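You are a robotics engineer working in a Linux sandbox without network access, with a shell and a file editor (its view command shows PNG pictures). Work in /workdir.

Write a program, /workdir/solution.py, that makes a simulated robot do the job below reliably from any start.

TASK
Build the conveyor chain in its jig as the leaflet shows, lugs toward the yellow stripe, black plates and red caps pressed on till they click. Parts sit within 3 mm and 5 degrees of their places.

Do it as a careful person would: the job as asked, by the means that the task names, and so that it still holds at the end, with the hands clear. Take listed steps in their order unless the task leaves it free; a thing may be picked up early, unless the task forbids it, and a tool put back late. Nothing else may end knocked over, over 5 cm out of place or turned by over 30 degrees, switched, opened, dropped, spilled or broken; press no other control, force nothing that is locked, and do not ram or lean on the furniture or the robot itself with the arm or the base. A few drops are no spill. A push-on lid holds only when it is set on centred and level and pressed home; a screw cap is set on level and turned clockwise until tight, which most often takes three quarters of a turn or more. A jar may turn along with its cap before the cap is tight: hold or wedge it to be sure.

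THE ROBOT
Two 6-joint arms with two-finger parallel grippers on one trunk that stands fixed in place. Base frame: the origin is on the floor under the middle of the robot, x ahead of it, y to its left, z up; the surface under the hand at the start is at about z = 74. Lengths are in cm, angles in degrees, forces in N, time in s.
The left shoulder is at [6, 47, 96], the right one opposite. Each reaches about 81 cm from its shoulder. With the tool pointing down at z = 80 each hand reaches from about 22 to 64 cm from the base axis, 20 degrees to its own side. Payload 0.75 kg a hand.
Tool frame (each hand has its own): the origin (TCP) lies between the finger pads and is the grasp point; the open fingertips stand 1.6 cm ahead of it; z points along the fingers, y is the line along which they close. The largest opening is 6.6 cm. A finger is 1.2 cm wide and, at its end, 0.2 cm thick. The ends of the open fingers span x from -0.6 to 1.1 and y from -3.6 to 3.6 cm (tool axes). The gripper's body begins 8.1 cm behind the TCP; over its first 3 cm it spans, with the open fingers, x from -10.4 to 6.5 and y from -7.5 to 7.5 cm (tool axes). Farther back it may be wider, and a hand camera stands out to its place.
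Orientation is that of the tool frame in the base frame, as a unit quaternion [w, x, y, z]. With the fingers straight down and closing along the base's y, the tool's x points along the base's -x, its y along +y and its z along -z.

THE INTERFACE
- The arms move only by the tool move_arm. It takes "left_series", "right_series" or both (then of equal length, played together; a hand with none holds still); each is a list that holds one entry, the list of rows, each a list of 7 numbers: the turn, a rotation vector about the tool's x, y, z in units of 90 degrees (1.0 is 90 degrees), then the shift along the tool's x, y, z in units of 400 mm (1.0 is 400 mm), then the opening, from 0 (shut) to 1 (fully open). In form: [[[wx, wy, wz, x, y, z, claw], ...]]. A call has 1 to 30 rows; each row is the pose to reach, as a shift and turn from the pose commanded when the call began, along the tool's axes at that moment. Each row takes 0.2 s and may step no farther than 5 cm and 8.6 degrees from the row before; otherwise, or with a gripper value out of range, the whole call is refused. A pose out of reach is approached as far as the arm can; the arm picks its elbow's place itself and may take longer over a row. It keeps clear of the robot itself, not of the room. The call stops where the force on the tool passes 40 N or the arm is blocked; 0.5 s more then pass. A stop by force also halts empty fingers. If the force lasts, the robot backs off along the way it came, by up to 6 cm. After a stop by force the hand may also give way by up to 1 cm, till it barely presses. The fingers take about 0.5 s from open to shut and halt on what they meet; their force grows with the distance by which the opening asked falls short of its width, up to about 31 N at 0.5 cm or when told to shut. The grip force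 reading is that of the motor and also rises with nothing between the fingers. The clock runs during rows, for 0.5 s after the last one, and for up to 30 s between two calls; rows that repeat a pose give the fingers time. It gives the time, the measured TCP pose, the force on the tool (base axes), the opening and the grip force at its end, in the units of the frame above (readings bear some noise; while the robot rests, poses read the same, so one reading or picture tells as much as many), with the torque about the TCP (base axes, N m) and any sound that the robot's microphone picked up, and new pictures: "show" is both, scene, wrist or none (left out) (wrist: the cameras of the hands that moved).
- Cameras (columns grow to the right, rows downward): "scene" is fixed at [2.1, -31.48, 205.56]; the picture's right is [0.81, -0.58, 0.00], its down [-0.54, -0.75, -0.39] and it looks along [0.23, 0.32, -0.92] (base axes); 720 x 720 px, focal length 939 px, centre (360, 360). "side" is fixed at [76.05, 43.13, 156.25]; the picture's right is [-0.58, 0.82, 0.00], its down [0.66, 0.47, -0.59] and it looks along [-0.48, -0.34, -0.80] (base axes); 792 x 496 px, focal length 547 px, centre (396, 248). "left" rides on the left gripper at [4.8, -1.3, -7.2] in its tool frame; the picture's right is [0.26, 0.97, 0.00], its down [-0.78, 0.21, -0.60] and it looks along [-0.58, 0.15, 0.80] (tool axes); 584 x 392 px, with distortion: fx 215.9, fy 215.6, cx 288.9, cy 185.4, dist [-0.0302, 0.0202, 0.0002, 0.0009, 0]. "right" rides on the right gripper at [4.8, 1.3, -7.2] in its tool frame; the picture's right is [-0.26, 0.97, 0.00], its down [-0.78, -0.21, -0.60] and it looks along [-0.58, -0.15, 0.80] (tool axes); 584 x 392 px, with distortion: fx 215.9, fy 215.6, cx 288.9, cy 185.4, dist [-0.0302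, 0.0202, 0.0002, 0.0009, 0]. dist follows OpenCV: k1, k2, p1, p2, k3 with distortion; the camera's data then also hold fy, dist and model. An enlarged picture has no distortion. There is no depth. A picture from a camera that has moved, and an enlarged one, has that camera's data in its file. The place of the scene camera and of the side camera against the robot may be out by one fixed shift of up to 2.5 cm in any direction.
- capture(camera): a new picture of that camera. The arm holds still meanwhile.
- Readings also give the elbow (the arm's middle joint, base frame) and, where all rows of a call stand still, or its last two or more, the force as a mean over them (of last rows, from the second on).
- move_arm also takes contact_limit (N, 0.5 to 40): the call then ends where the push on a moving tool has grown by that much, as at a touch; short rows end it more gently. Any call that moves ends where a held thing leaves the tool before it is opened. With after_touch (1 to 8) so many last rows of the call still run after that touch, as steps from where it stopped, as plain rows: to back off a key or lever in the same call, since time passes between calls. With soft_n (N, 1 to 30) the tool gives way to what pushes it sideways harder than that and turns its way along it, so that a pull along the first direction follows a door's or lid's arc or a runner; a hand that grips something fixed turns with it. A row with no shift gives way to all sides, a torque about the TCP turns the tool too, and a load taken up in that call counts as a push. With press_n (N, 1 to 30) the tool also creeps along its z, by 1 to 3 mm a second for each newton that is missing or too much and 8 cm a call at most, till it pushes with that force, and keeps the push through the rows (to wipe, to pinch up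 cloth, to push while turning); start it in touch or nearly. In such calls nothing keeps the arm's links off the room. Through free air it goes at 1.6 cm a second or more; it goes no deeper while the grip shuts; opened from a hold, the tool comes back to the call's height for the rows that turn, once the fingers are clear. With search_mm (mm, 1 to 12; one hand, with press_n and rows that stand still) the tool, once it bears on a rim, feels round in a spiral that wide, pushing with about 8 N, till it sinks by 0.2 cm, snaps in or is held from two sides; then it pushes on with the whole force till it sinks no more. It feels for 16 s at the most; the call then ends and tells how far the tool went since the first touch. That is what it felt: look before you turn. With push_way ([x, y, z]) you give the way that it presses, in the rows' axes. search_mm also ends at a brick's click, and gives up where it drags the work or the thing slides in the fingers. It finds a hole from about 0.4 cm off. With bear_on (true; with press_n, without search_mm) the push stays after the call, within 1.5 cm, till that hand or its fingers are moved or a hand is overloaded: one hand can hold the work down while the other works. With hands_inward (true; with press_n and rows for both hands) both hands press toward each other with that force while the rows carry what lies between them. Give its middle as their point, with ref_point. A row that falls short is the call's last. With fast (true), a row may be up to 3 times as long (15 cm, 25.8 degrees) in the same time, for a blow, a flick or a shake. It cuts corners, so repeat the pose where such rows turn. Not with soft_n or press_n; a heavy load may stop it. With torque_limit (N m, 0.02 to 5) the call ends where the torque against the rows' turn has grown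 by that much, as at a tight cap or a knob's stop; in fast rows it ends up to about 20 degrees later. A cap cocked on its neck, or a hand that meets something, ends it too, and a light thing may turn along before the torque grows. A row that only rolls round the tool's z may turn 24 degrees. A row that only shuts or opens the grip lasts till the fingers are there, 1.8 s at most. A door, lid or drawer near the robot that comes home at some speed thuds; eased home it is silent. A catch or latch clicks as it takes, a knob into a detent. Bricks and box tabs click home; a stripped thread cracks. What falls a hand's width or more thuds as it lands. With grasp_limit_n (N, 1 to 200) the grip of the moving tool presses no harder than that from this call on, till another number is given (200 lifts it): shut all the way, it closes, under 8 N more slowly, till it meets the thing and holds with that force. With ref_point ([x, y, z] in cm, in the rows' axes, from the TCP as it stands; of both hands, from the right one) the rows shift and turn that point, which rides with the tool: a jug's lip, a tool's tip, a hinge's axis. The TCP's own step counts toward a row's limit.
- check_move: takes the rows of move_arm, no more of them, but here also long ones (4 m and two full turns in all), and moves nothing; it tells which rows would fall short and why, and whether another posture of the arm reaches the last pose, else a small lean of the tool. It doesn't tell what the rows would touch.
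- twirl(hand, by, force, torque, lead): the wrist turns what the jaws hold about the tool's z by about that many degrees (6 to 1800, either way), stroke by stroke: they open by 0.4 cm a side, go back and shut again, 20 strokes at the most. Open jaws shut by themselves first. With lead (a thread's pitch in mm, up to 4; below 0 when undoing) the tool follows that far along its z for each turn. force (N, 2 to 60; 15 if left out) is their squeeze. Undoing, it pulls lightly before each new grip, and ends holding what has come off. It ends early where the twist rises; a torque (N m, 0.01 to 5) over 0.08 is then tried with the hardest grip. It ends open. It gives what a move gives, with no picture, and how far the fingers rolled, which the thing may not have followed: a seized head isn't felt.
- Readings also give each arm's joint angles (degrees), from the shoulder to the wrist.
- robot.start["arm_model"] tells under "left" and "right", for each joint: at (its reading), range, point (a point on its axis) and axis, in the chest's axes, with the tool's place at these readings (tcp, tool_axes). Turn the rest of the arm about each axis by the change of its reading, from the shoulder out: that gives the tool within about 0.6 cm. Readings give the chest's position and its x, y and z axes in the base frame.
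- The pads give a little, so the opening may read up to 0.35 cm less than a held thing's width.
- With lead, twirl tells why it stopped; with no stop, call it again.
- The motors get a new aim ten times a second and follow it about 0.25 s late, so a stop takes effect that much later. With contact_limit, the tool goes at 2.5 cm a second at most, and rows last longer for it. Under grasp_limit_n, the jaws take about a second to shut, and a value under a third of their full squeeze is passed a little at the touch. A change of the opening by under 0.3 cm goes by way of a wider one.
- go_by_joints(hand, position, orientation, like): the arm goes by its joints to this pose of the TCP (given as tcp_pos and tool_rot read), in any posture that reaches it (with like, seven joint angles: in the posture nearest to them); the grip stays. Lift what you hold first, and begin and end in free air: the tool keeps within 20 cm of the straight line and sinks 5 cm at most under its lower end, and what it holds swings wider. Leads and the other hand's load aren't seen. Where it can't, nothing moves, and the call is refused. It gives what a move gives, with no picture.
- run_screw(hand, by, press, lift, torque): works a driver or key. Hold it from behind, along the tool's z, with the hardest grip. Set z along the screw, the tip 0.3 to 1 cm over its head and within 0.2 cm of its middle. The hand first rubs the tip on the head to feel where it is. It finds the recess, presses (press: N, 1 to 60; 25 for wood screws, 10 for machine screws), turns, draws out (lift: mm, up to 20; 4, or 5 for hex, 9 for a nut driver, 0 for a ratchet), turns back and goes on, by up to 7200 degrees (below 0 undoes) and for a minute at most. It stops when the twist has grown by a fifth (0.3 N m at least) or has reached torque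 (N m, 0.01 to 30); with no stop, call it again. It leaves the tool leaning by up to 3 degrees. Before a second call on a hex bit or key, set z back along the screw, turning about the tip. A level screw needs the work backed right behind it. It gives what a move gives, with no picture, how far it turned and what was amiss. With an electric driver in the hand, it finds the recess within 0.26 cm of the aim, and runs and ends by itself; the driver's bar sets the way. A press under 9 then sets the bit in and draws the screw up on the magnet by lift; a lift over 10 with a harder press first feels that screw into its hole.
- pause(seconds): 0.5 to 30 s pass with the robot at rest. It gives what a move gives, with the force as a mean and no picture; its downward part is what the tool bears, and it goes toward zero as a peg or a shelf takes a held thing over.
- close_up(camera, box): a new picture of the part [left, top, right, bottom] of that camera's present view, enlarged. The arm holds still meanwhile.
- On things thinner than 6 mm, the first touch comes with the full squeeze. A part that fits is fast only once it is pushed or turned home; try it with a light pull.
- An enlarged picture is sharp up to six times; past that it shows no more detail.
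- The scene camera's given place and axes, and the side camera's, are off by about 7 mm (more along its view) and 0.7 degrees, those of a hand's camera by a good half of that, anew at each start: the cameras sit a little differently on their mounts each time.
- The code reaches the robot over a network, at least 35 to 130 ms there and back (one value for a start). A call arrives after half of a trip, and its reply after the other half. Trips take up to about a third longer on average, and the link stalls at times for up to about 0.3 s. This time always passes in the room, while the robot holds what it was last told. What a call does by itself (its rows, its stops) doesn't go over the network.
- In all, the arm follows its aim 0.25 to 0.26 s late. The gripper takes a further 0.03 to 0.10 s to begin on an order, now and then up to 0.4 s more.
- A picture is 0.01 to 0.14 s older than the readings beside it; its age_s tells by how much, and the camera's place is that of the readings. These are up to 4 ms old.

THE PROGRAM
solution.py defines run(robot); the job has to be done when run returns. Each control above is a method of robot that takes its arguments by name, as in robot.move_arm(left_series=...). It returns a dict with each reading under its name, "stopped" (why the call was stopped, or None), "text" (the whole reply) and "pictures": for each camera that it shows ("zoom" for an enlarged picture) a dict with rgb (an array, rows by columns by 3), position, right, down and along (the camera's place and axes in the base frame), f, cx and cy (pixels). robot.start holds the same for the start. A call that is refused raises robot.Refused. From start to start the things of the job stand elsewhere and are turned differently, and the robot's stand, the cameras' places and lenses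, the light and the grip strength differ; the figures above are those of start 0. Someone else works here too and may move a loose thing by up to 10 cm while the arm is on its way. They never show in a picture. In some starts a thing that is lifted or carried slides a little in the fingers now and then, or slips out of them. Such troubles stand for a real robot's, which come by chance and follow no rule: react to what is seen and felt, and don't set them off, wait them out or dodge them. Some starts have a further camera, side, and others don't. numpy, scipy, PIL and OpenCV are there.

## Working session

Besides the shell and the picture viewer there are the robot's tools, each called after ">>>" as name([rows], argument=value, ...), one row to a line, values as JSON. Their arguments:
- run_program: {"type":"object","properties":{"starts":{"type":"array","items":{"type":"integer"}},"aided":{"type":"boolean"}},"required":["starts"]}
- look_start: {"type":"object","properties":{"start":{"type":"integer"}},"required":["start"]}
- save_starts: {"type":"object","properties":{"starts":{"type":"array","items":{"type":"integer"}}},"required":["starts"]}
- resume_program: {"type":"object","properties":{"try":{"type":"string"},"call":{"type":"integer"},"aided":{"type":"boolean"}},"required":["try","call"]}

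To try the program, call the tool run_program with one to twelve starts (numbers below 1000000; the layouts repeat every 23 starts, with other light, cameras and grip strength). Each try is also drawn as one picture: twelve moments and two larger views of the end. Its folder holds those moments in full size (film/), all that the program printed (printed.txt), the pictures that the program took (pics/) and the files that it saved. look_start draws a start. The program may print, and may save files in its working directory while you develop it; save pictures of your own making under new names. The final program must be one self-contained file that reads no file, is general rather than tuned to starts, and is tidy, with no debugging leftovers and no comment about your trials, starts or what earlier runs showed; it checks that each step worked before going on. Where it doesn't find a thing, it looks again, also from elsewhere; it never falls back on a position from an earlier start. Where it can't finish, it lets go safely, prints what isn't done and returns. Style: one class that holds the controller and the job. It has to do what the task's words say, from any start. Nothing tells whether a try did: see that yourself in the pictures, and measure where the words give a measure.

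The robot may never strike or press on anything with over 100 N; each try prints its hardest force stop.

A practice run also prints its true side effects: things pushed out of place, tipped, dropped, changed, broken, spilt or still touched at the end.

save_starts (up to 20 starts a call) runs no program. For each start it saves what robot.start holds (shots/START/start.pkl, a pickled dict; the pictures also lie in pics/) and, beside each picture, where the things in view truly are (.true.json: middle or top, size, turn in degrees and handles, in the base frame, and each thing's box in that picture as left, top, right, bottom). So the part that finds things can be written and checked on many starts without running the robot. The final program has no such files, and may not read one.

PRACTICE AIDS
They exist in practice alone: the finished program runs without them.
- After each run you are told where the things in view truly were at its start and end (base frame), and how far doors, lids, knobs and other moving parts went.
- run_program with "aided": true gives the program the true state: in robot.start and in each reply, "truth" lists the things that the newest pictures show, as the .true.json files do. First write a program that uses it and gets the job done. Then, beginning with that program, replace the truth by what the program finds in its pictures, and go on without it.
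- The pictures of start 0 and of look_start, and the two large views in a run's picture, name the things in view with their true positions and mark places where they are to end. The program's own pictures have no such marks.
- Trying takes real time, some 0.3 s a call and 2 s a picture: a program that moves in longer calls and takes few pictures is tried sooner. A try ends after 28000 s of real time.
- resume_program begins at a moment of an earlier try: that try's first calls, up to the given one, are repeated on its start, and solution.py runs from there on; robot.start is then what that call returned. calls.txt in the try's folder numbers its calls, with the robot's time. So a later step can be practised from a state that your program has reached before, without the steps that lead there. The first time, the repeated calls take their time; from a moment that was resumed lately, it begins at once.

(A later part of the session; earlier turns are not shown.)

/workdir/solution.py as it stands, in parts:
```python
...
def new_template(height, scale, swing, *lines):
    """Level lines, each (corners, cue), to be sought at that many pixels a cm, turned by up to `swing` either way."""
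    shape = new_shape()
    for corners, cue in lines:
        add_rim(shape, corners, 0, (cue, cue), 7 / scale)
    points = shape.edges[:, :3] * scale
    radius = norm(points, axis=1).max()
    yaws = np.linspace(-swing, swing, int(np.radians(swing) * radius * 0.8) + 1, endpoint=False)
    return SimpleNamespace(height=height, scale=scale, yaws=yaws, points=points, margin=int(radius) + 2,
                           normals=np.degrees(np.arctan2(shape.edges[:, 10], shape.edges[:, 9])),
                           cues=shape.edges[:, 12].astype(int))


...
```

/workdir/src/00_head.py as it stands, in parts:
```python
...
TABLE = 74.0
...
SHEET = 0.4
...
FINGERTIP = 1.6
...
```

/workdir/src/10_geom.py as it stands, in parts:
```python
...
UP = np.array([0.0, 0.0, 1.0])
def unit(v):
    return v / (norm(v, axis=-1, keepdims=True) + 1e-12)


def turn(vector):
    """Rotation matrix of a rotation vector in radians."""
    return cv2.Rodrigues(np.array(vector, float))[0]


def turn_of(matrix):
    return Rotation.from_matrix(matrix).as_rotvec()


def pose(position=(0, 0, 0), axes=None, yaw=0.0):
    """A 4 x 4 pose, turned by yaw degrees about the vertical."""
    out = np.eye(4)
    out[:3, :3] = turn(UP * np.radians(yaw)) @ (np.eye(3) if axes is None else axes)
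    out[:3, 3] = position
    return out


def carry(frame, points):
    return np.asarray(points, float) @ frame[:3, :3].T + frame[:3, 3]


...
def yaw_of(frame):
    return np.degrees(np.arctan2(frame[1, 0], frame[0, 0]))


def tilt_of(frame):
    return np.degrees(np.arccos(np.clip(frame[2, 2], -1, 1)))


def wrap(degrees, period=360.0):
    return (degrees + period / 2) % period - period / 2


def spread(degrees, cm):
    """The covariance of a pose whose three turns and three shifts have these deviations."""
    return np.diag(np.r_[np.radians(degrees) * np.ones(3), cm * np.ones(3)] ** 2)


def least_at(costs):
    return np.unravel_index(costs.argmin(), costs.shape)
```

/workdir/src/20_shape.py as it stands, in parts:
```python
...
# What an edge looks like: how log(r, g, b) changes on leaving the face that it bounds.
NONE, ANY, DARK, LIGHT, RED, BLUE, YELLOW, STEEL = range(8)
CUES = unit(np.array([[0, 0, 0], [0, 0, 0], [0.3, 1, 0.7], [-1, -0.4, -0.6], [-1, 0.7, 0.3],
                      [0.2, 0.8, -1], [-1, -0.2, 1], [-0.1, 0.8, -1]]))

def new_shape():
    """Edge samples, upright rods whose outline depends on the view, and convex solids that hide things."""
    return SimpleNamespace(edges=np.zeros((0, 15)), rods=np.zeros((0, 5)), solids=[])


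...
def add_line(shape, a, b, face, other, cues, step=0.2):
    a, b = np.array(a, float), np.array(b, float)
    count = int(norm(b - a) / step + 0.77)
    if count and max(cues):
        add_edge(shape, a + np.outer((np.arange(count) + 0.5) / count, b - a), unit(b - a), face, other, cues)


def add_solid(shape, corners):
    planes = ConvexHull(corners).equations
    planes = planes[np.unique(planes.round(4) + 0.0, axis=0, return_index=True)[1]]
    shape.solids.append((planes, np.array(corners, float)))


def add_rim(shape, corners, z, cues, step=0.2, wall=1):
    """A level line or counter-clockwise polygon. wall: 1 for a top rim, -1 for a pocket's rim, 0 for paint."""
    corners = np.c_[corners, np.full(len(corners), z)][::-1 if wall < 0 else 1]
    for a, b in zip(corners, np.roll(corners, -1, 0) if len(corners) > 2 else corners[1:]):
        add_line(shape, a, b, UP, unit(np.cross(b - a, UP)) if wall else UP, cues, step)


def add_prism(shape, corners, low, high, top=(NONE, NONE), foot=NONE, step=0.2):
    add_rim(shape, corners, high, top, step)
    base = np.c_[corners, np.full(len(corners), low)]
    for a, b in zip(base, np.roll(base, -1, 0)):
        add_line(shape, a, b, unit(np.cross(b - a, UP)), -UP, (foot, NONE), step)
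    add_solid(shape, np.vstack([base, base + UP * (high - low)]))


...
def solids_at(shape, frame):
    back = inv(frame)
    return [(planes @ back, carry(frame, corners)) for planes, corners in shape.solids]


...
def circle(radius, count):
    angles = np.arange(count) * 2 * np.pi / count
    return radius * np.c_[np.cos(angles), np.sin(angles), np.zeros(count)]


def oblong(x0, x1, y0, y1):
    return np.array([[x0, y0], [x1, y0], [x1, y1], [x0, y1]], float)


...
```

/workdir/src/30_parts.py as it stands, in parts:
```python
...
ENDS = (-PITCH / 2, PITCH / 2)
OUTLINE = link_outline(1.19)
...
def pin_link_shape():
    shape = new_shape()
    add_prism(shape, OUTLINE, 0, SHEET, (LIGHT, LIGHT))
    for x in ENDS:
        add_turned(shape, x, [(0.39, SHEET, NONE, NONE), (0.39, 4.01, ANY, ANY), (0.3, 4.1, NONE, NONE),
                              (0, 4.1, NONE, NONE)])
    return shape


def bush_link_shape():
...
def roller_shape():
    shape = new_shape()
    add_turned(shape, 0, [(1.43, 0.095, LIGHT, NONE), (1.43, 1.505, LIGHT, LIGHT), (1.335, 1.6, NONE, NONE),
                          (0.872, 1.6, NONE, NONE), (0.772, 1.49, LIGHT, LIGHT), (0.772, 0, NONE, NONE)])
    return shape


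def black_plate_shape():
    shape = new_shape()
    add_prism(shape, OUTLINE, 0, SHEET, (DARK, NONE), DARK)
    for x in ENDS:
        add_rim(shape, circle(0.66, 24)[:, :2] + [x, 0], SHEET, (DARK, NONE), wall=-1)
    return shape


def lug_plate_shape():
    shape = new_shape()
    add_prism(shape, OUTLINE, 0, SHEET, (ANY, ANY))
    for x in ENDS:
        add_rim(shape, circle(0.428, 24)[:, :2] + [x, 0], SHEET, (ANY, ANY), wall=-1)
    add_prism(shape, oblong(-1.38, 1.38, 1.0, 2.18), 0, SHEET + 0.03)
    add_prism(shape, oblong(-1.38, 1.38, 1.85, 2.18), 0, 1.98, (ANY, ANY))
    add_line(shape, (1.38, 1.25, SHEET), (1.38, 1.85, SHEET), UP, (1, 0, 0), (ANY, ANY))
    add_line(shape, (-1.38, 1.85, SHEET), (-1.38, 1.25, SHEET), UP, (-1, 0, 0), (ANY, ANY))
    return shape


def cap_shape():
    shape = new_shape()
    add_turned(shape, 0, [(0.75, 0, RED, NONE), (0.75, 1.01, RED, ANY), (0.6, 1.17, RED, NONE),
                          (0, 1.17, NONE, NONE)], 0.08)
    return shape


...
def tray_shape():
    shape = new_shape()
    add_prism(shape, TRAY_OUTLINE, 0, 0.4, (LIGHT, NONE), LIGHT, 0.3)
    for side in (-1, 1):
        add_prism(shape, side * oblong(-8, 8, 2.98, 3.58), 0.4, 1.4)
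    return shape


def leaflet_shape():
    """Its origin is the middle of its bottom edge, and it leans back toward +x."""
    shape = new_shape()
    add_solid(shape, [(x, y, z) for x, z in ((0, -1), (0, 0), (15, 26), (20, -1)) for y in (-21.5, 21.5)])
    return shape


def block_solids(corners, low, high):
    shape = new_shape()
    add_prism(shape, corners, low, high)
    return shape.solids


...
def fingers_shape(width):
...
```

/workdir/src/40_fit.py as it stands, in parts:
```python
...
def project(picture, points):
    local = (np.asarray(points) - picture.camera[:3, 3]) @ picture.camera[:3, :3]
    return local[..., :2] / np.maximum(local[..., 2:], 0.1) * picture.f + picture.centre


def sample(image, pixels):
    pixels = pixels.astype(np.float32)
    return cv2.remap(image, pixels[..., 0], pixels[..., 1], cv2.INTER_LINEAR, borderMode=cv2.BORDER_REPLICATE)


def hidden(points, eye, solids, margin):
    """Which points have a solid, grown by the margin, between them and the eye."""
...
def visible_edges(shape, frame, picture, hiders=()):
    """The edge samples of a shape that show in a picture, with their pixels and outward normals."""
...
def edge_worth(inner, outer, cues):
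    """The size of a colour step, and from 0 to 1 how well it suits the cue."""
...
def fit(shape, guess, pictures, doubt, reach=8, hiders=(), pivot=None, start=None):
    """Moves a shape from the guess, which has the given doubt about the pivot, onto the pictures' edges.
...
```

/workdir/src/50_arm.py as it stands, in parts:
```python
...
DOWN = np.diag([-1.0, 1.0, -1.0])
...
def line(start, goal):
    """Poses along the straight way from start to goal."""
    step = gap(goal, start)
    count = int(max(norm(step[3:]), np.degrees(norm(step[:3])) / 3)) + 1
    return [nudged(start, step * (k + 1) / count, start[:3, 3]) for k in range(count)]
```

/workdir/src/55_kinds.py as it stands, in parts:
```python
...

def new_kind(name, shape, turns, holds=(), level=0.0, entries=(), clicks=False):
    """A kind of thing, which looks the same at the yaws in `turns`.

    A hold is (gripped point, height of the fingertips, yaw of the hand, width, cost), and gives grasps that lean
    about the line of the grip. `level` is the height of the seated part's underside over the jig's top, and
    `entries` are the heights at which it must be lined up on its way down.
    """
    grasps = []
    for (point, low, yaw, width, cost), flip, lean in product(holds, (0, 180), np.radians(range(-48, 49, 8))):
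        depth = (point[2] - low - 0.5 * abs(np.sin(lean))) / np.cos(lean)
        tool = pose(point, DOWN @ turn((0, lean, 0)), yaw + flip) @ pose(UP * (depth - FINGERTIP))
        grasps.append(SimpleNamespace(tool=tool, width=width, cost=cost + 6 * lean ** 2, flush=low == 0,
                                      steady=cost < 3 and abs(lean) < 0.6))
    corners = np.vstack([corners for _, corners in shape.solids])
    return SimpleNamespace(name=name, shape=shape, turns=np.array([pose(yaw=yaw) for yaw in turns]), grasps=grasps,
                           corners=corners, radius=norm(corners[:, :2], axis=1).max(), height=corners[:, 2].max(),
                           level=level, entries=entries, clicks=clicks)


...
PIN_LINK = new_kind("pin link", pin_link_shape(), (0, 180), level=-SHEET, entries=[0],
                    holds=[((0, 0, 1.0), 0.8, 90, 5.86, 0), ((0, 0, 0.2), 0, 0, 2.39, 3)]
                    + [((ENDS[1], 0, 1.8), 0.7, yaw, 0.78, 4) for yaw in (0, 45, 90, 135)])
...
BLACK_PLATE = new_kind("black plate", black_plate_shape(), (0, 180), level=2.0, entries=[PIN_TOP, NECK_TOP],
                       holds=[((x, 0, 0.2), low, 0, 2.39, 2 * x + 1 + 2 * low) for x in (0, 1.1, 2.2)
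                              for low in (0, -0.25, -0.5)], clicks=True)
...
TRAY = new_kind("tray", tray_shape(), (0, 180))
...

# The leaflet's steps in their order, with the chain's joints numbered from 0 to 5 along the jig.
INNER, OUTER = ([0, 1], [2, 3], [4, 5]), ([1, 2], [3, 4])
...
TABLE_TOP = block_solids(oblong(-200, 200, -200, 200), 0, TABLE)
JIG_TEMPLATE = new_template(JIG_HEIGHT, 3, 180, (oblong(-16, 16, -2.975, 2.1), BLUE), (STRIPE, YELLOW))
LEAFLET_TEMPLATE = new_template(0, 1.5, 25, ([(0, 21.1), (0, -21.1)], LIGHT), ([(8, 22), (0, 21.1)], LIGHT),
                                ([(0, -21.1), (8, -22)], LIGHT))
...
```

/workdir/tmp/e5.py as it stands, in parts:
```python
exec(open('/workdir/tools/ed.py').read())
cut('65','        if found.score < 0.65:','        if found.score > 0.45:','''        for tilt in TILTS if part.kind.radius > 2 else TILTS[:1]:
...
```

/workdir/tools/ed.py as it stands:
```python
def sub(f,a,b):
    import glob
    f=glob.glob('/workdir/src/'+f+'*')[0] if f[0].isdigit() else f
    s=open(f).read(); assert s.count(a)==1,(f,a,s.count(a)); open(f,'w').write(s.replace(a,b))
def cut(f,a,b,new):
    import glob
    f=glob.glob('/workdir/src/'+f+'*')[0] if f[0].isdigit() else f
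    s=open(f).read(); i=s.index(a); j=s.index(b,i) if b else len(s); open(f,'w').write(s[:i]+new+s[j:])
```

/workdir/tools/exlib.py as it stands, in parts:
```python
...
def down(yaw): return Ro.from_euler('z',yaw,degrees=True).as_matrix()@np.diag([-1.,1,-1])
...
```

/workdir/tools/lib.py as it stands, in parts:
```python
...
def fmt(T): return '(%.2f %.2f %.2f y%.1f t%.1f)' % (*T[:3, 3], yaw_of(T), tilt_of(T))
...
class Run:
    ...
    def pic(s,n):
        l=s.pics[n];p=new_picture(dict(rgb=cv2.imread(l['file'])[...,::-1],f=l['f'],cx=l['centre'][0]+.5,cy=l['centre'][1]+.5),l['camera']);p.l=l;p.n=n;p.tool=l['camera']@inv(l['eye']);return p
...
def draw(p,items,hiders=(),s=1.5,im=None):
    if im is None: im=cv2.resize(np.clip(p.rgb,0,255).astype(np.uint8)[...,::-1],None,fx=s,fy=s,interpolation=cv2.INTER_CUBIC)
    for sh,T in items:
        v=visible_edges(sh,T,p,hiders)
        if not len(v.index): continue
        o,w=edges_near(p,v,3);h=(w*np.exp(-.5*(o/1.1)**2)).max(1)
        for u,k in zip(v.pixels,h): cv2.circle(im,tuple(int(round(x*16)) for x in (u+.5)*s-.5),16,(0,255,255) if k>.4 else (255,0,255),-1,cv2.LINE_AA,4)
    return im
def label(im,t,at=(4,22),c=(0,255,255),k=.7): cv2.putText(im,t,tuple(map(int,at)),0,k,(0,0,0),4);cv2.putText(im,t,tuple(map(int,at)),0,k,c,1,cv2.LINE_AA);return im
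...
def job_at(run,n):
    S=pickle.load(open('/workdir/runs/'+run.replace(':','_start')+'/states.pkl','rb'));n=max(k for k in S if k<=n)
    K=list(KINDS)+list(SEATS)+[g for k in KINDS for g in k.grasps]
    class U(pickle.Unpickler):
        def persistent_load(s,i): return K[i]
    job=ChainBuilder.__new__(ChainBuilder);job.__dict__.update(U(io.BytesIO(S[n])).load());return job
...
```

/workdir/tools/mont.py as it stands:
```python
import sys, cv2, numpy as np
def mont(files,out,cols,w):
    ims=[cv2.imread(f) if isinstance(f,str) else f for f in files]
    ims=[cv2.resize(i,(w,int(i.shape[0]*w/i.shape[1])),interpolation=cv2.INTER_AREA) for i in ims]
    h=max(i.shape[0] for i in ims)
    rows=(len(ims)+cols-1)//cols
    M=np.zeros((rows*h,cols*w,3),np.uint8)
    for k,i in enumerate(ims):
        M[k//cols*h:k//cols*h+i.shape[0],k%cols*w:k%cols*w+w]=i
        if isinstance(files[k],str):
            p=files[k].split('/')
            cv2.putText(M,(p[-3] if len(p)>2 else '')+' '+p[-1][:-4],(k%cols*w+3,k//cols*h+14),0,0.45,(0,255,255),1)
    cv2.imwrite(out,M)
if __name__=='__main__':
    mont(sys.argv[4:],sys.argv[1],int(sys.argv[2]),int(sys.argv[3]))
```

```bash
cd /workdir && W=130 ./lg 020:14 111 141 'fit|FOUND' | grep -E '\] l |REPLY|TROUBLE' ; head -c 1500 runs/020_start14/calls.txt | tail -c 400; sed -n '113,116p' runs/020_start14/calls.txt | cut -c1-300; ls runs/020_start14;  W=400 ./lg 020:17 155 160 'fit|miss'
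```

```text
[112] l swing<travel<approach 21 (56.91 6.43 83.36 y-39.1 t31.9) lag [ 0.1 0.2 0.5 0. -0.7 0.1] F [-1.3, 0.3, 1.6] w 6.59
[114] l land<settle<pick 7 (57.03 6.34 79.54 y-29.8 t31.9) lag [ 0.3 0. 0.7 0.2 -0.5 0. ] F [-2.7, 1.1, 1.7] w 6.59
[116] l land<settle<pick 7 (57.29 6.58 79.77 y-30.7 t31.9) lag [ 0.3 -0. 1. -0.3 -0.8 0.1] F [-0.2, -0.7, 2.5] w 6.59
[117] l land<pick<advance 10 (57.25 6.53 76.31 y-30.3 t31.8) lag [ 0.3 -0. 1.1 0.5 -1. -0.4] F [1.0, -0.6, 1.0] w 6.59
[118] l set_opening<pick<advance 1 (57.28 6.52 76.22 y-30.2 t32.0) lag [ 0.2 -0.1 1. 0.5 -0.7 -0.4] F [-2.1, 1.6, 3.3] w 5.73
[119] l move<pick<advance 3 (56.98 6.70 78.07 y-30.3 t30.7) lag [ 0. -2.3 0.6 0.5 -0.8 -0.2] F [1.2, -1.8, -4.1] w 5.73
[121] REPLY stopped in row 9 (left hand): the held thing left the tool; the commanded pose is now the measured one {'stopped in ro
[121] l swing<travel<insert 9 (45.28 -1.36 84.06 y1.2 t30.2) lag [-1. 3.6 2.3 4.2 -5. -8. ] F [0.9, -0.4, -3.8] w 0.0
[121] TROUBLE the left arm stopped: stopped in row 9 (left hand): the held thing left the tool; the commanded pose is now the meas
[122] l move<leave<recover 1 (45.32 -1.46 84.56 y1.6 t30.2) lag [-0. -0.3 0.4 0.1 -0.4 -0. ] F [2.6, -3.2, -3.2] w 0.0
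[123] l set_opening<let_go<leave 1 (45.32 -1.52 84.76 y1.7 t30.2) lag [-0. -0.1 0.5 0.2 -0.3 -0.1] F [4.6, -8.4, -2.1] w 0.82
[124] l move<leave<recover 3 (45.25 -1.85 89.93 y2.0 t30.5) lag [ 0. -0. 0. 0.4 0. -0.5] F [0.9, -1.6, -3.5] w 0.82
[125] l set_opening<check_seat<fill 1 (45.32 -1.84 90.25 y2.6 t30.7) lag [ 0. 0. 0.6 0.3 -0.5 -0.1] F [0.3, 0.6, -2.6] w 6.59
[127] l swing<travel<check_seat 7 (45.02 -0.63 86.82 y-39.4 t14.1) lag [ 0.1 1.9 0.6 0.2 -0.2 0.3] F [-0.3, -1.3, 2.2] w 6.59
[130] l swing<park<travel 13 (31.77 40.04 98.55 y-0.0 t3.0) lag [-1.3 0.3 -0.1 2.5 0.9 -2. ] F [4.4, -1.4, -0.5] w 6.59
[140] l swing<travel<approach 23 (52.81 10.20 90.28 y-163.1 t21.5) lag [-0.2 2. -0.7 1.2 0.3 -0.2] F [-6.6, 4.0, 0.5] w 6.59
[141] l swing<travel<approach 6 (52.88 2.48 85.39 y159.3 t25.7) lag [-0.1 2. 0.3 1. -0. -0.1] F [0.1, -0.8, 2.4] w 6.59
arm
60 55.5 s close_up
61 58.7 s move_arm
62 58.8 s close_up
63 62.0 s move_arm
64 62.0 s close_up
65 66.7 s move_arm
66 66.7 s close_up
67 67.2 s close_up
68 67.5 s close_up
69 67.9 s close_up
70 69.6 s move_arm
71 69.6 s close_up
72 70.4 s close_up
73 72.1 s move_arm
74 72.2 s close_up
75 75.2 s move_arm
76 75.2 s close_up
77 76.0 s close_up
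78 76.2 s close_up
79 78.0 s move_arm
80 78.0 s close_113 124.5 s close_up
114 126.7 s move_arm
115 126.8 s close_up
116 128.8 s move_arm
calls.txt
film
film.png
log.pkl
log.txt
pics
printed.txt
solution.py
states.pkl
[155] l move<pick<advance 3 (58.24 16.64 78.72 y-28.3 t24.0) lag [-0.1 -1.6 -0.1 0.4 0.1 0.1] F [2.0, -0.9, -4.2] w 5.75
[157] REPLY stopped in row 8 (left hand): the held thing left the tool; the commanded pose is now the measured one {'stopped in row 8 (left hand)': 'the held thing left the tool; the commanded pose is now the measured one'}
[157] l swing<travel<insert 10 (51.86 6.06 85.33 y-13.9 t20.7) lag [-11. 9.9 -7.3 9.2 1.6 -24. ] F [8.4, -7.1, -0.9] w 0.0
[157] TROUBLE the left arm stopped: stopped in row 8 (left hand): the held thing left the tool; the commanded pose is now the measured one
[158] l set_opening<let_go<recover 1 (51.51 5.73 85.37 y-14.6 t20.7) lag [ 0.4 0.2 -0.2 0.2 0.2 -0.3] F [5.8, -5.7, -2.9] w 0.81
[159] l free<recover<fill 3 (51.35 5.97 87.32 y-14.5 t20.3) lag [ 0.4 0.1 -1.2 0.3 0.7 -0.4] F [0.8, -0.4, -3.2] w 0.81
[160] l free<recover<fill 3 (51.37 6.03 89.85 y-14.3 t20.4) lag [ 0.4 0.4 -1.5 0.2 0.9 -0.4] F [0.8, -0.4, -3.1] w 0.81
```

```bash
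cd /workdir && cat > src/45_search.py <<'E'
# ---------------------------------------------------------------- searching pictures for outlines

def turned_outlines(frame, points, normals, cues, swing):
    """An outline in pixels at each of many yaws: its pose, and the row, column, sector and cue of each sample."""
    radius = norm(points[:, :2], axis=1).max()
    angles = np.degrees(np.arctan2(normals[:, 1], normals[:, 0]))
    return [(pose(yaw=yaw) @ frame,
             np.c_[carry(pose(yaw=yaw), points)[:, :2], np.rint((angles + yaw) / 30) % 12, cues].round().astype(int))
            for yaw in np.linspace(-swing, swing, int(np.radians(swing) * radius * 0.8) + 1, endpoint=False)]


def level_template(height, scale, swing, *lines):
    """Level lines, each (corners, cue), to be sought at that many pixels a cm, turned by up to `swing` either way."""
    shape = new_shape()
    for corners, cue in lines:
        add_rim(shape, corners, 0, (cue, cue), 7 / scale)
    return SimpleNamespace(plane=pose(UP * (TABLE + height)), scale=scale, outlines=turned_outlines(
        pose(-UP * height), shape.edges[:, :3] * scale, shape.edges[:, 9:11], shape.edges[:, 12], swing))


def tumbled_template(kind, spot, eye):
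    """The outlines that a part near a spot shows to the eye, whichever way it lies."""
    scale, distance = 14 / np.sqrt(kind.radius), norm(eye - spot)
    view = SimpleNamespace(camera=pose(UP * distance, np.diag([1, -1, -1])), f=scale * distance,
                           centre=np.array([99, 99]), size=np.array([199, 199]))
    outlines = []
    for roll, pitch in np.radians(list(product(range(0, 360, 20), range(-60, 61, 20) if kind.radius > 2 else [0]))):
        frame = pose(axes=turn((0, pitch, 0)) @ turn((roll, 0, 0))) @ pose(-kind.middle)
        seen = visible_edges(kind.shape, frame, view)
        some = np.linspace(0, len(seen.index) - 1, 50).astype(int)
        points = np.c_[(seen.pixels[some] - view.centre) * [1, -1], np.zeros(50)]
        outlines += turned_outlines(frame, points, seen.normals[some] * [1, -1], seen.cues[some], 180)
    return SimpleNamespace(plane=pose(spot, tipping(UP, eye - spot)), scale=scale, outlines=outlines)


def edge_maps(picture, points, cues, masks):
    """For each of twelve directions and each cue, how well an edge shows near each point of a grid."""
    pixels = project(picture, points)
    shown = ((pixels > 0) & (pixels < picture.size - 1)).all(-1)
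    shown[shown] = ~hidden(points[shown], picture.camera[:3, 3], masks, 0.2)
    plan = cv2.GaussianBlur(sample(picture.rgb, pixels), (0, 0), 0.7)
    grid = np.indices(shown.shape)[::-1].transpose(1, 2, 0)
    maps = {(sector, cue): edge_worth(sample(plan, grid - across), sample(plan, grid + across), cue)
            for sector, across in enumerate(circle(1.2, 12)[:, 1::-1]) for cue in cues}
    strongest = np.max([size for size, _ in maps.values()], axis=0) + 1e-6
    for key, (size, worth) in maps.items():
        worth = (worth * np.clip(size / strongest * 4 - 2.5, 0, 1) * shown).astype(np.float32)
        maps[key] = cv2.GaussianBlur(cv2.dilate(worth, np.ones((3, 3))), (0, 0), 1.0)
    return maps


def search(template, picture, area, least, masks=()):
    """Yields the likely poses of a template's outlines within an area of its plane, best first."""
    every = np.vstack([samples for _, samples in template.outlines])
    margin = int(np.abs(every[:, :2]).max())
    rows, columns = size = (np.ptp(area, axis=0) * template.scale).astype(int)
    ticks = [low + np.arange(-margin, count + margin) / template.scale for low, count in zip(area[0], size)]
    points = carry(template.plane, np.stack(np.broadcast_arrays(ticks[0][:, None], ticks[1], 0), -1))
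    points += 3 * unit(points - picture.camera[:3, 3])
    maps = edge_maps(picture, points, set(every[:, 3]), masks)
    best, which = np.zeros(size, np.float32), np.zeros(size, int)
    for index, (_, samples) in enumerate(template.outlines):
        total = np.zeros_like(best)
        for row, column, sector, cue in (samples + (margin, margin, 0, 0)).tolist():
            total += maps[sector, cue][row:row + rows, column:column + columns]
        total /= len(samples)
        which[total > best] = index
        best = np.maximum(best, total)
    while best.max() > least:
        row, column = least_at(-best)
        place = pose((ticks[0][row + margin], ticks[1][column + margin], 0))
        search.score = best.max()
        yield template.plane @ place @ template.outlines[which[row, column]][0]
        cv2.circle(best, (int(column), int(row)), max(12, margin // 2), 0, -1)


E
cat > tmp/e.py <<'E'
exec(open('/workdir/tools/ed.py').read())
sub('10','''def pose(position''','''def tipping(start, end):
    """The least turn that takes one direction to another."""
    return Rotation.align_vectors([end], [start])[0].as_matrix()


def pose(position''')
sub('10','''def wrap(degrees, period=360.0):
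    return (degrees + period / 2) % period - period / 2


''','')
import re
s=open('/workdir/src/55_kinds.py').read().replace('new_template','level_template');open('/workdir/src/55_kinds.py','w').write(s)
sub('55','''level=level, entries=entries, clicks=clicks)''','''middle=UP * corners[:, 2].max() / 2, level=level, entries=entries, clicks=clicks)''')
cut('30','def leaflet_shape','def block_solids','''def leaflet_shape():
    """Its origin is the middle of its bottom edge, and it leans back toward +x."""
    shape = new_shape()
    corners = np.array([(14.9, 21, 25.7), (0, 21, 0), (0, -21, 0), (14.9, -21, 25.7)])
    face = unit(np.array([-25.7, 0, 14.9]))
    for a, b in zip(corners, corners[1:]):
        add_line(shape, a, b, face, face, (LIGHT, LIGHT), 0.6)
    add_solid(shape, np.vstack([corners, [(x, y, -1) for x in (0, 20) for y in (-21.5, 21.5)]]))
    return shape


''')
E
python3 tmp/e.py; grep -n "wrap(" src/*.py tools/*.py | head -3
cat > tmp/t.py <<'E'
exec(open('/workdir/tools/lib.py').read())
ims=[];LEAFLET=leaflet_shape()
for r in ['018:%d'%k for k in range(1,9)]+['020:%d'%k for k in range(9,20)]+['016:0']:
    R=Run(r)
    for n,l in R.pics.items():
        if l['who'].startswith('find_leaflet'):
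            p=R.pic(n);hid=solids_at(fingers_shape(6.6),p.tool)
            spot=l['jig'][:2,3]+(22,0)
            for guess in search(LEAFLET_TEMPLATE, p, spot + [[-14, -25], [14, 25]], 0.6):
                F=[fit(LEAFLET,guess@pose((0,y,0)),[p],spread([.5,2,4],[2,2,.1]),16,hid) for y in range(-9,10,3)]
                f=max(F,key=lambda one:one.score);f=fit(LEAFLET,f.pose,[p],spread([.5,2,4],[2,2,.1]),8,hid)
                print(r,fmt(f.pose),(f.pose[:2,3]-l['jig'][:2,3]).round(1),'%.2f'%f.score,np.array([g.score for g in F]),np.degrees(turn_of(pose(yaw=-yaw_of(f.pose))[:3,:3]@f.pose[:3,:3])));break
            ims.append(label(draw(p,[(LEAFLET,f.pose)],hid,s=1),r));break
mont(ims,'tmp/a.jpg',5,380)
E
python3 tmp/t.py
```

```text
018:1 (63.54 5.11 74.24 y7.3 t0.3) [16.5  0.4] 0.95 [0.43 0.49 0.52 0.94 0.94 0.45 0.45] [ 0.32 -0.06  0.  ]
018:2 (62.20 7.94 74.20 y-4.5 t0.8) [20.5 -3.4] 0.97 [0.41 0.5  0.95 0.95 0.9  0.54 0.48] [ 0.57 -0.59  0.  ]
018:3 (67.98 6.05 74.45 y12.4 t0.8) [19.  0.] 0.94 [0.55 0.56 0.57 0.87 0.87 0.46 0.42] [ 0.68 -0.42  0.  ]
018:4 (65.51 -0.95 74.34 y11.9 t0.7) [18.8 -4.3] 0.97 [0.51 0.51 0.55 0.93 0.93 0.47 0.42] [ 0.48 -0.44  0.  ]
018:5 (61.27 8.67 74.22 y4.6 t0.7) [19.6 -3. ] 0.97 [0.46 0.51 0.55 0.95 0.86 0.49 0.44] [ 0.66 -0.35  0.  ]
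018:6 (68.70 9.64 74.12 y-7.5 t0.8) [21.7  0.3] 0.97 [0.42 0.48 0.96 0.96 0.83 0.48 0.42] [ 0.78 -0.29  0.  ]
018:7 (59.82 -2.58 74.39 y4.3 t0.3) [ 18.8 -11.3] 0.97 [0.44 0.42 0.45 0.92 0.92 0.49 0.45] [ 0.33 -0.02  0.  ]
018:8 (57.52 7.09 74.23 y2.8 t0.8) [15.9  0.1] 0.97 [0.49 0.51 0.55 0.95 0.88 0.46 0.41] [ 0.76 -0.37  0.  ]
020:9 (56.25 17.64 74.28 y4.3 t0.9) [17.9  9.3] 0.89 [0.48 0.48 0.46 0.86 0.83 0.54 0.54] [ 0.64 -0.62  0.  ]
020:10 (69.86 13.49 74.28 y10.9 t0.6) [20.2  0.2] 0.94 [0.45 0.48 0.92 0.93 0.42 0.38 0.38] [ 0.53 -0.25  0.  ]
020:11 (62.93 9.43 74.19 y6.3 t0.7) [20.9  4.4] 0.92 [0.54 0.57 0.91 0.91 0.46 0.42 0.42] [ 0.56 -0.36  0.  ]
020:12 (62.33 13.50 74.24 y2.6 t1.0) [20.   6.5] 0.93 [0.49 0.48 0.91 0.91 0.45 0.45 0.41] [ 0.69 -0.79  0.  ]
020:13 (68.05 10.55 74.17 y-2.3 t0.8) [21.   5.6] 0.95 [0.51 0.51 0.94 0.94 0.66 0.42 0.42] [ 0.54 -0.54  0.  ]
020:14 (66.49 -0.33 74.24 y0.2 t0.9) [20.8 -3.7] 0.96 [0.48 0.52 0.94 0.94 0.51 0.51 0.45] [ 0.65 -0.61  0.  ]
020:15 (70.70 5.19 74.27 y11.8 t0.2) [21.7  0.2] 0.94 [0.54 0.54 0.57 0.91 0.91 0.46 0.42] [ 0.21 -0.1   0.  ]
020:16 (58.10 18.97 74.18 y2.6 t0.4) [15.8  9. ] 0.90 [0.45 0.46 0.89 0.9  0.52 0.54 0.54] [ 0.42 -0.13  0.  ]
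020:17 (66.70 15.28 74.09 y-6.2 t0.8) [19.7 11.3] 0.95 [0.49 0.51 0.95 0.95 0.45 0.42 0.42] [ 0.79 -0.08  0.  ]
020:18 (62.94 7.62 74.17 y11.6 t0.4) [21.6 -1. ] 0.96 [0.49 0.53 0.95 0.95 0.43 0.4  0.39] [ 0.35  0.28 -0.  ]
020:19 (68.67 7.97 74.25 y2.3 t0.9) [20.3  4. ] 0.94 [0.51 0.55 0.92 0.92 0.47 0.47 0.41] [ 0.75 -0.55  0.  ]
016:0 (62.52 6.37 74.25 y3.6 t0.8) [19.5  3.7] 0.94 [0.51 0.53 0.56 0.92 0.92 0.46 0.41] [ 0.43 -0.69  0.  ]
```

```bash
cd /workdir && ./sm 020:9 | cut -c1-400; ./sm 020:19 500 900| cut -c1-500; cat > tmp/t.py <<'E'
exec(open('/workdir/tools/lib.py').read())
for r,lo,hi in (('020:9',130,400),('020:19',560,900)):
    R=Run(r);print(r,[(n,l['who'].split('<')[1][:4],tuple(l['camera'][:2,3].round().astype(int).tolist())) for n,l in R.pics.items() if l['who'].startswith('scan') and lo<n<hi][:14])
E
python3 tmp/t.py
```

```text
start9: [2363242] | P1 l85 ok | P3 l108(11) !138:held thing left tool! seat0.13 seat0.16 l146
020:9 [(151, 'look', (26, 4)), (155, 'surv', (14, 20)), (157, 'surv', (30, 19)), (159, 'surv', (44, 21)), (162, 'surv', (46, 44)), (164, 'surv', (30, 43)), (166, 'surv', (28, 41)), (169, 'surv', (14, -2)), (171, 'surv', (27, -7)), (174, 'surv', (39, -10)), (176, 'surv', (47, -27)), (178, 'surv', (30, -27)), (181, 'surv', (16, -25)), (185, 'surv', (14, 19))]
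020:19 [(623, 'look', (38, 12))]Traceback (most recent call last):
  File "/workdir/./sm", line 26, in <module>
    if out[-1][0]=='e': out.pop()
       ~~~^^^^
IndexError: list index out of range
```

```bash
cd /workdir && sed -i "s/if out\[-1\]\[0\]=='e'/if out and out[-1][0]=='e'/" sm && cat > tmp/t.py <<'E'
exec(open('/workdir/tools/lib.py').read())
from itertools import islice
ims=[]
for r,n,kind in (('020:9',151,PIN_LINK),('020:19',623,BLACK_PLATE)):
    R=Run(r);p=R.pic(n);job=job_at(r,n);eye=p.camera[:3,3]
    ray=p.camera[:3,:3]@np.r_[p.size/2-p.centre,p.f];c=eye+ray*(76-eye[2])/ray[2]
    masks=[s for t in job.loose if t.kind not in(TRAY,kind) for s in solids_at(t.kind.shape,t.pose)]+[s for q in job.built for s in solids_at(q.kind.shape,job.jig@q.pose)]+job.leaflet+solids_at(fingers_shape(6.6),p.tool)
    out=[];t0=time.time()
    for st in product((-8,0,8),(-8,0,8),[0]):
        T=tumbled_template(kind,c+st,eye)
        for g in islice(search(T,p,np.array([[-4.5,-4.5],[4.5,4.5]]),.4,masks),2):
            f=fit(kind.shape,g,[p],spread(8,1),6);out.append((search.score,f.score,g,f.pose))
    out.sort(key=lambda o:-o[0]);print(time.time()-t0,len(T.outlines))
    for o in out[:6]: print('%.2f %.2f'%o[:2],fmt(o[2]),fmt(o[3]))
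    ims.append(draw(p,[(kind.shape,o[3]) for o in out[:3]],s=2))
mont(ims,'tmp/a.jpg',2,900)
E
python3 tmp/t.py
```

```text
18.842085599899292 8433
0.99 0.04 (37.14 1.99 78.27 y-170.3 t165.4) (37.10 2.19 78.25 y-168.5 t165.5)
0.99 0.15 (39.28 1.29 78.82 y-131.7 t165.4) (39.33 0.90 78.85 y-128.8 t165.7)
0.98 0.21 (42.58 0.75 77.39 y40.7 t154.8) (42.66 1.02 77.41 y38.3 t154.7)
0.98 0.23 (42.87 1.16 76.74 y40.6 t152.9) (42.97 0.97 76.81 y36.7 t153.0)
0.98 0.02 (39.44 -0.20 75.40 y172.1 t152.9) (39.46 -0.23 75.41 y172.1 t152.9)
0.98 0.02 (39.79 1.58 78.08 y-132.4 t161.8) (39.61 1.73 78.00 y-133.0 t161.9)
20.067927837371826 7409
0.92 0.93 (45.47 17.30 75.91 y-67.7 t73.9) (45.60 17.06 75.22 y-68.0 t80.1)
0.90 0.93 (45.36 13.71 75.63 y100.8 t71.1) (45.54 13.58 75.00 y99.2 t80.4)
0.89 0.80 (53.26 15.14 75.62 y51.3 t155.7) (53.37 15.07 75.69 y50.7 t148.3)
0.87 0.84 (45.40 11.27 75.15 y-123.4 t73.5) (45.51 11.12 74.78 y-116.5 t79.9)
0.86 0.80 (52.40 7.65 74.99 y48.3 t108.4) (52.32 8.15 74.98 y52.8 t108.8)
0.85 0.80 (52.21 5.18 75.25 y48.3 t108.4) (52.14 5.30 75.27 y52.0 t108.7)
```

View /workdir/tmp/a.jpg

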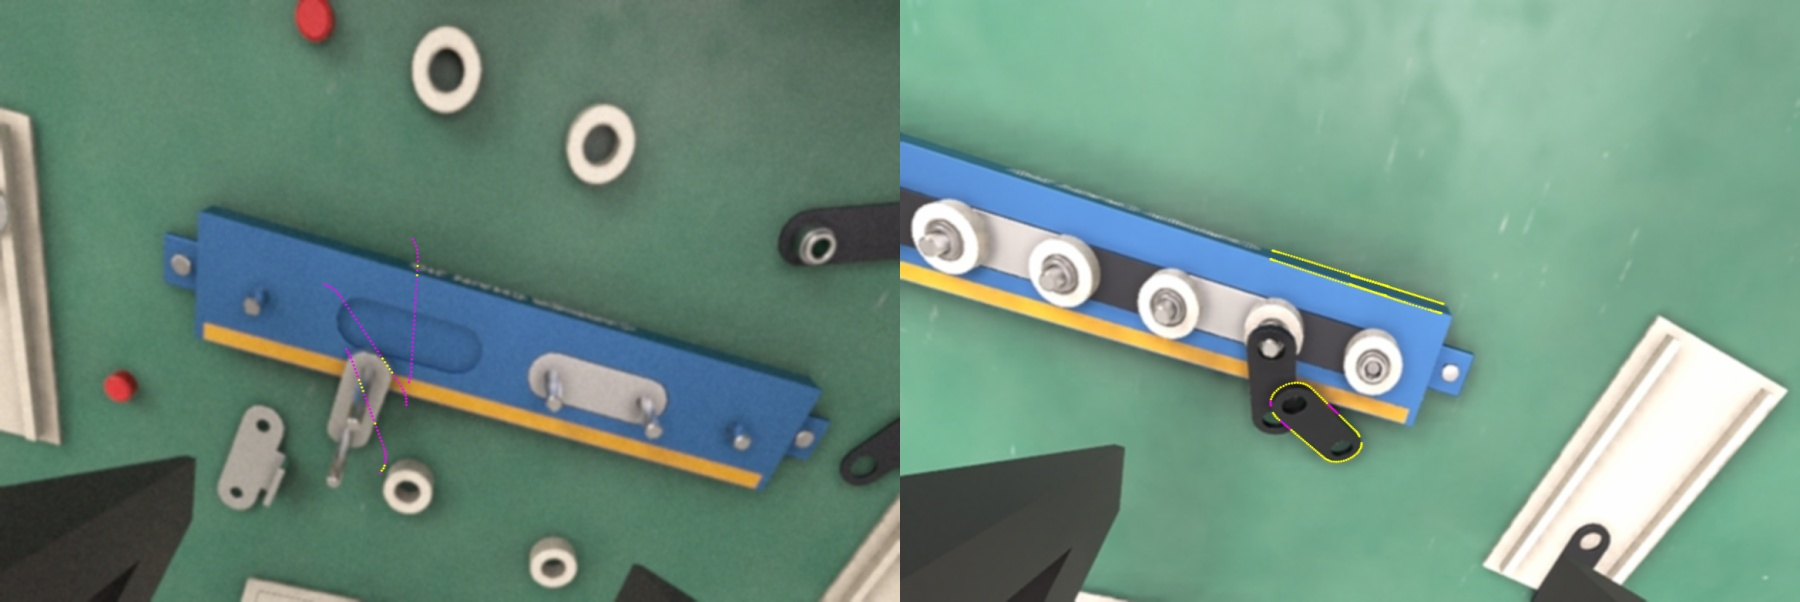

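```bash
cd /workdir && cat > tmp/e.py <<'E'
exec(open('/workdir/tools/ed.py').read())
sub('20','''def add_prism(''','''def add_underside(shape, corners, cue):
    """A polygon that shows from below only: counter-clockwise for an outline, clockwise for a hole."""
    corners = np.c_[corners, np.zeros(len(corners))]
    for a, b in zip(corners, np.roll(corners, 1, 0)):
        add_line(shape, a, b, -UP, -UP, (NONE, cue))


def add_prism(''')
sub('30','''    add_prism(shape, OUTLINE, 0, SHEET, (LIGHT, LIGHT))
''','''    add_prism(shape, OUTLINE, 0, SHEET, (LIGHT, LIGHT))
    add_underside(shape, OUTLINE, ANY)
''')
sub('30','''    add_prism(shape, OUTLINE, 0, SHEET, (ANY, ANY))
    for x in ENDS:
''','''    add_prism(shape, OUTLINE, 0, SHEET, (ANY, ANY))
    add_underside(shape, np.vstack([OUTLINE[:9], oblong(-1.38, 1.38, 1.19, 2.18)[[1, 2, 3, 0]], OUTLINE[9:]]), ANY)
    for x in ENDS:
        add_underside(shape, circle(0.428, 24)[::-1, :2] + [x, 0], ANY)
''')
sub('30','''(0, 1.17, NONE, NONE)], 0.08)
''','''(0, 1.17, NONE, NONE)], 0.08)
    add_underside(shape, circle(0.42, 24)[::-1, :2], LIGHT)
''')
sub('20','''NONE, ANY, DARK, LIGHT, RED, BLUE, YELLOW, STEEL = range(8)''','''NONE, ANY, DARK, LIGHT, RED, BLUE, YELLOW = range(7)''')
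sub('20','''[-1, -0.2, 1], [-0.1, 0.8, -1]]))''','''[-1, -0.2, 1]]))''')
cut('45','def turned_outlines',None,'''def turned_outlines(frame, points, normals, cues, swing, weight=1.0):
    """An outline in pixels at each of many yaws, with its pose and the row, column, sector and cue of each sample."""
    angles = np.degrees(np.arctan2(normals[:, 1], normals[:, 0]))
    count = int(np.radians(swing) * norm(points, axis=1).max() * 0.8) + 1
    outlines = []
    for yaw in np.linspace(-swing, swing, count, endpoint=False):
        samples = np.c_[carry(pose(yaw=yaw), points)[:, :2], np.rint((angles + yaw) / 30) % 12, cues]
        outlines.append(SimpleNamespace(pose=pose(yaw=yaw) @ frame, samples=samples.round().astype(int), weight=weight))
    return outlines


def level_template(height, scale, swing, *lines):
    """Level lines, each (corners, cue), to be sought at that many pixels a cm, turned by up to `swing` either way."""
    shape = new_shape()
    for corners, cue in lines:
        add_rim(shape, corners, 0, (cue, cue), 7 / scale)
    edges = shape.edges
    outlines = turned_outlines(pose(-UP * height), edges[:, :3] * scale, edges[:, 9:11], edges[:, 12], swing)
    return SimpleNamespace(plane=pose(UP * (TABLE + height)), scale=scale, outlines=outlines, tumbled=False)


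def tumbled_template(kind, spot, eye):
    """The outlines that a part near a spot shows to the eye, in all the ways that it can lie."""
    scale, distance, plane = 14 / np.sqrt(kind.radius), norm(eye - spot), pose(spot, tipping(UP, eye - spot))
    view = SimpleNamespace(camera=pose(UP * distance, np.diag([1, -1, -1])), f=scale * distance,
                           centre=np.array([99, 99]), size=np.array([199, 199]))
    usual = len(visible_edges(kind.shape, np.eye(4), view).index)
    outlines = []
    for roll, pitch in np.radians(list(product(range(0, 360, 15), range(-60, 61, 15) if kind.radius > 2 else [0]))):
        frame = pose(axes=turn((0, pitch, 0)) @ turn((roll, 0, 0))) @ pose(-kind.middle)
        seen = visible_edges(kind.shape, frame, view)
        some = np.linspace(0, len(seen.index) - 1, 50).astype(int)
        points = np.c_[(seen.pixels[some] - view.centre) * [1, -1], np.zeros(50)]
        outlines += turned_outlines(frame, points, seen.normals[some] * [1, -1], seen.cues[some],
                                    90 if len(kind.turns) == 2 else 180, (len(seen.index) / usual) ** 0.3)
    outlines = [outline for outline in outlines if tilt_of(plane @ outline.pose) <= kind.tips]
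    return SimpleNamespace(plane=plane, scale=scale, outlines=outlines, tumbled=True)


def part_coloured(rgb):
    """From 0 to 1, how far a colour is grey or red."""
    red, green, blue = np.moveaxis(np.log(rgb + 12), -1, 0)
    return np.clip(2.5 - 5 * np.maximum(np.maximum(green, blue) - red, green - blue), 0, 1)


def edge_maps(template, picture, points, masks):
    """For each of twelve directions and each cue, how well an edge shows near each point of a grid."""
    eye, pixels = picture.camera[:3, 3], project(picture, points)
    shown = ((pixels > 0) & (pixels < picture.size - 1)).all(-1)
    shown[shown] = ~hidden(2 * points[shown] - eye, eye, masks, 0.2)
    plan = cv2.GaussianBlur(sample(picture.rgb, pixels), (0, 0), 0.7)
    grid = np.indices(shown.shape)[::-1].transpose(1, 2, 0)
    sides = [sample(plan, grid - across) for across in circle(1.2, 12)[:, 1::-1]]
    strongest = np.max([norm(sides[k] - sides[k + 6], axis=-1) for k in range(6)], axis=0) + 1e-6
    maps = {}
    for sector, cue in product(range(12), np.unique([outline.samples[:, 3] for outline in template.outlines])):
        size, worth = edge_worth(sides[sector], sides[sector - 6], cue)
        worth *= np.clip(size / strongest * 4 - 2.5, 0, 1) * (part_coloured(sides[sector]) if template.tumbled else 1)
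        maps[sector, cue] = cv2.GaussianBlur(cv2.dilate(np.float32(worth * shown), np.ones((3, 3))), (0, 0), 1.0)
    return maps


def search(template, picture, area, least, masks=()):
    """Yields the scores and likely poses of a template's outlines within an area of its plane, best first."""
    margin = int(max(np.abs(outline.samples[:, :2]).max() for outline in template.outlines))
    rows, columns = size = (np.ptp(area, axis=0) * template.scale).astype(int)
    ticks = [low + np.arange(-margin, count + margin) / template.scale for low, count in zip(area[0], size)]
    points = carry(template.plane, np.stack(np.broadcast_arrays(ticks[0][:, None], ticks[1], 0), -1))
    maps = edge_maps(template, picture, points, masks)
    best, which = np.zeros(size, np.float32), np.zeros(size, int)
    for index, outline in enumerate(template.outlines):
        total = np.zeros_like(best)
        for row, column, sector, cue in (outline.samples + (margin, margin, 0, 0)).tolist():
            total += maps[sector, cue][row:row + rows, column:column + columns]
        total *= outline.weight / len(outline.samples)
        which[total > best] = index
        best = np.maximum(best, total)
    while best.max() > least:
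        row, column = least_at(-best)
        place = pose((ticks[0][row + margin], ticks[1][column + margin], 0))
        yield best.max(), template.plane @ place @ template.outlines[which[row, column]].pose
        cv2.circle(best, (int(column), int(row)), max(12, margin // 2), 0, -1)


''')
cut('55','def new_kind','# The leaflet','''def new_kind(name, shape, turns, holds=(), rolls=(), tips=180, level=0.0, entries=(), clicks=False):
    """A kind of thing, which looks the same at the yaws in `turns` and may lie tipped by up to `tips` degrees.

    A hold is (gripped point, height of the fingertips, yaw of the hand, width, cost), and gives grasps that lean
    about the line of the grip. A roll is (gripped point, yaw, width), and gives grasps from all round that line.
    `level` is the height of the seated part's underside over the jig's top, and `entries` are the heights at which
    it must be lined up on its way down.
    """
    grasps, righting = [], []
    for (point, low, yaw, width, cost), flip, lean in product(holds, (0, 180), np.radians(range(-48, 49, 8))):
        depth = (point[2] - low - 0.5 * abs(np.sin(lean))) / np.cos(lean)
        tool = pose(point, DOWN @ turn((0, lean, 0)), yaw + flip) @ pose(UP * (depth - FINGERTIP))
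        grasps.append(SimpleNamespace(tool=tool, width=width, cost=cost + 6 * lean ** 2, flush=low == 0,
                                      steady=cost < 3 and abs(lean) < 0.6))
    for (point, yaw, width), flip, lean in product(rolls, (0, 180), np.radians(range(-180, 180, 10))):
        tool = pose(point, DOWN @ turn((0, lean, 0)), yaw + flip) @ pose(UP * (0.45 - FINGERTIP))
        righting.append(SimpleNamespace(tool=tool, width=width, cost=2.5 * abs(lean), flush=False))
    corners = np.vstack([corners for _, corners in shape.solids])
    height = corners[:, 2].max()
    return SimpleNamespace(name=name, shape=shape, turns=np.array([pose(yaw=yaw) for yaw in turns]), grasps=grasps,
                           righting=righting, tips=tips, corners=corners, radius=norm(corners[:, :2], axis=1).max(),
                           height=height, middle=UP * height / 2, level=level, entries=entries, clicks=clicks)


ROUND = range(0, 360, 20)
PIN_TOP, NECK_TOP, POST_TOP, BUSH_TOP = 3.7, 2.4, 2.0, 1.9
PIN_LINK = new_kind("pin link", pin_link_shape(), (0, 180), tips=130, level=-SHEET, entries=[0],
                    holds=[((0, 0, 1.0), 0.8, 90, 5.86, 0), ((0, 0, 0.2), 0, 0, 2.39, 3)]
                    + [((ENDS[1], 0, 1.8), 0.7, yaw, 0.78, 4) for yaw in (0, 45, 90, 135)],
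                    rolls=[((0, 0, 1.8), 90, 5.86), ((ENDS[1], 0, 1.8), 90, 0.78)])
BUSH_LINK = new_kind("bush link", bush_link_shape(), (0, 180), level=0, entries=[PIN_TOP, POST_TOP],
                     holds=[((ENDS[1], 0, 1.0), 0.6, 90, 1.48, 0), ((0, 0, 0.2), 0, 0, 2.39, 2.5)]
                     + [((ENDS[1], 0, 1.0), 0.6, yaw, 1.48, 3) for yaw in (0, 50, 130)],
                     rolls=[((ENDS[1], 0, 1.3), 90, 1.48), ((0, 0, 0.2), 0, 2.39)])
ROLLER = new_kind("roller", roller_shape(), ROUND, tips=100, level=SHEET, entries=[PIN_TOP, NECK_TOP, BUSH_TOP],
                  holds=[((0, 0, 0.6), 0.3, 0, 2.86, 0)], rolls=[((0, 0, 0.8), 0, 2.86)])
BLACK_PLATE = new_kind("black plate", black_plate_shape(), (0, 180), tips=55, level=2.0, entries=[PIN_TOP, NECK_TOP],
                       holds=[((x, 0, 0.2), low, 0, 2.39, 2 * x + 1 + 2 * low) for x in (0, 1.1, 2.2)
                              for low in (0, -0.25, -0.5)], clicks=True)
LUG_PLATE = new_kind("lug plate", lug_plate_shape(), (0,), level=2.4, entries=[PIN_TOP],
                     holds=[((0, 2.015, 1.0), 0.6, 0, 0.33, 0), ((0, 2.015, 0.8), 0.4, 90, 2.76, 3)],
                     rolls=[((0, 2.015, 1.0), 90, 2.76)])
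CAP = new_kind("cap", cap_shape(), ROUND, level=2.8, entries=[PIN_TOP], holds=[((0, 0, 0.45), 0.2, 0, 1.5, 0)],
               rolls=[((0, 0, 0.55), 0, 1.5)], clicks=True)
TRAY = new_kind("tray", tray_shape(), (0, 180))
KINDS = (PIN_LINK, BUSH_LINK, ROLLER, BLACK_PLATE, LUG_PLATE, CAP, TRAY)

''')
E
python3 tmp/e.py
sed -i 's/\[g for k in KINDS for g in k.grasps\]/[g for k in KINDS for g in k.grasps]+[g for k in KINDS for g in k.righting]/' tools/lib.py tools/dev.py
cat > tmp/t.py <<'E'
exec(open('/workdir/tools/lib.py').read())
from itertools import islice
ims=[]
for r,n,kind in (('020:9',151,PIN_LINK),('020:19',623,BLACK_PLATE)):
    R=Run(r);p=R.pic(n);job=job_at(r,n);eye=p.camera[:3,3]
    ray=p.camera[:3,:3]@np.r_[p.size/2-p.centre,p.f];c=eye+ray*(76-eye[2])/ray[2]
    masks=[s for t in job.loose if t.kind not in(TRAY,kind) for s in solids_at(t.kind.shape,t.pose)]+[s for q in job.built for s in solids_at(q.kind.shape,job.jig@q.pose)]+job.leaflet+solids_at(fingers_shape(6.6),p.tool)
    t0=time.time();T=tumbled_template(kind,c,eye);print(time.time()-t0);out=[]
    for s,g in islice(search(T,p,np.array([[-12,-12],[12,12]]),.3,masks),6):
        f=fit(kind.shape,g,[p],spread(8,1),6);out.append((s,f.score,g,f.pose))
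    print(time.time()-t0,len(T.outlines))
    for o in out[:6]: print('%.2f %.2f'%o[:2],fmt(o[2]),fmt(o[3]))
    ims.append(draw(p,[(kind.shape,o[3]) for o in out[:2]],s=2))
mont(ims,'tmp/a.jpg',2,700)
E
python3 tmp/t.py
```

```text
0.767122745513916
4.716128349304199 6208
0.92 0.77 (42.19 1.54 76.04 y-3.7 t30.6) (42.42 1.43 75.88 y-7.3 t24.6)
0.74 0.29 (41.81 1.33 78.30 y-26.4 t118.9) (41.49 1.36 78.54 y-26.5 t114.3)
0.71 0.33 (42.82 1.24 78.19 y13.5 t106.7) (43.01 1.19 77.68 y10.3 t104.9)
0.68 0.38 (41.61 1.36 78.09 y-1.4 t120.8) (41.57 1.27 78.10 y-7.3 t119.1)
0.66 0.37 (43.12 1.52 78.21 y-13.2 t100.1) (42.84 1.78 78.22 y-12.8 t101.8)
0.58 0.45 (41.55 4.69 75.91 y-103.9 t46.2) (41.55 4.85 76.66 y-103.8 t41.6)
0.6093735694885254
2.0829179286956787 1429
0.85 0.65 (52.39 14.78 77.08 y51.6 t39.8) (52.45 14.65 77.08 y50.7 t31.0)
0.63 0.36 (52.23 12.77 76.95 y-21.9 t52.7) (52.13 12.61 76.63 y-9.1 t53.6)
0.60 0.45 (52.55 16.47 77.27 y-107.4 t54.9) (52.31 16.18 77.96 y-118.4 t54.9)
0.55 0.36 (51.71 10.58 76.68 y-81.1 t49.6) (51.43 10.15 77.57 y-88.1 t53.0)
0.50 0.69 (51.87 6.49 76.45 y-82.6 t54.3) (51.44 6.78 76.25 y-79.8 t70.2)
0.49 0.68 (51.89 4.56 76.32 y-82.6 t54.3) (51.42 4.95 76.15 y-80.6 t70.2)
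```

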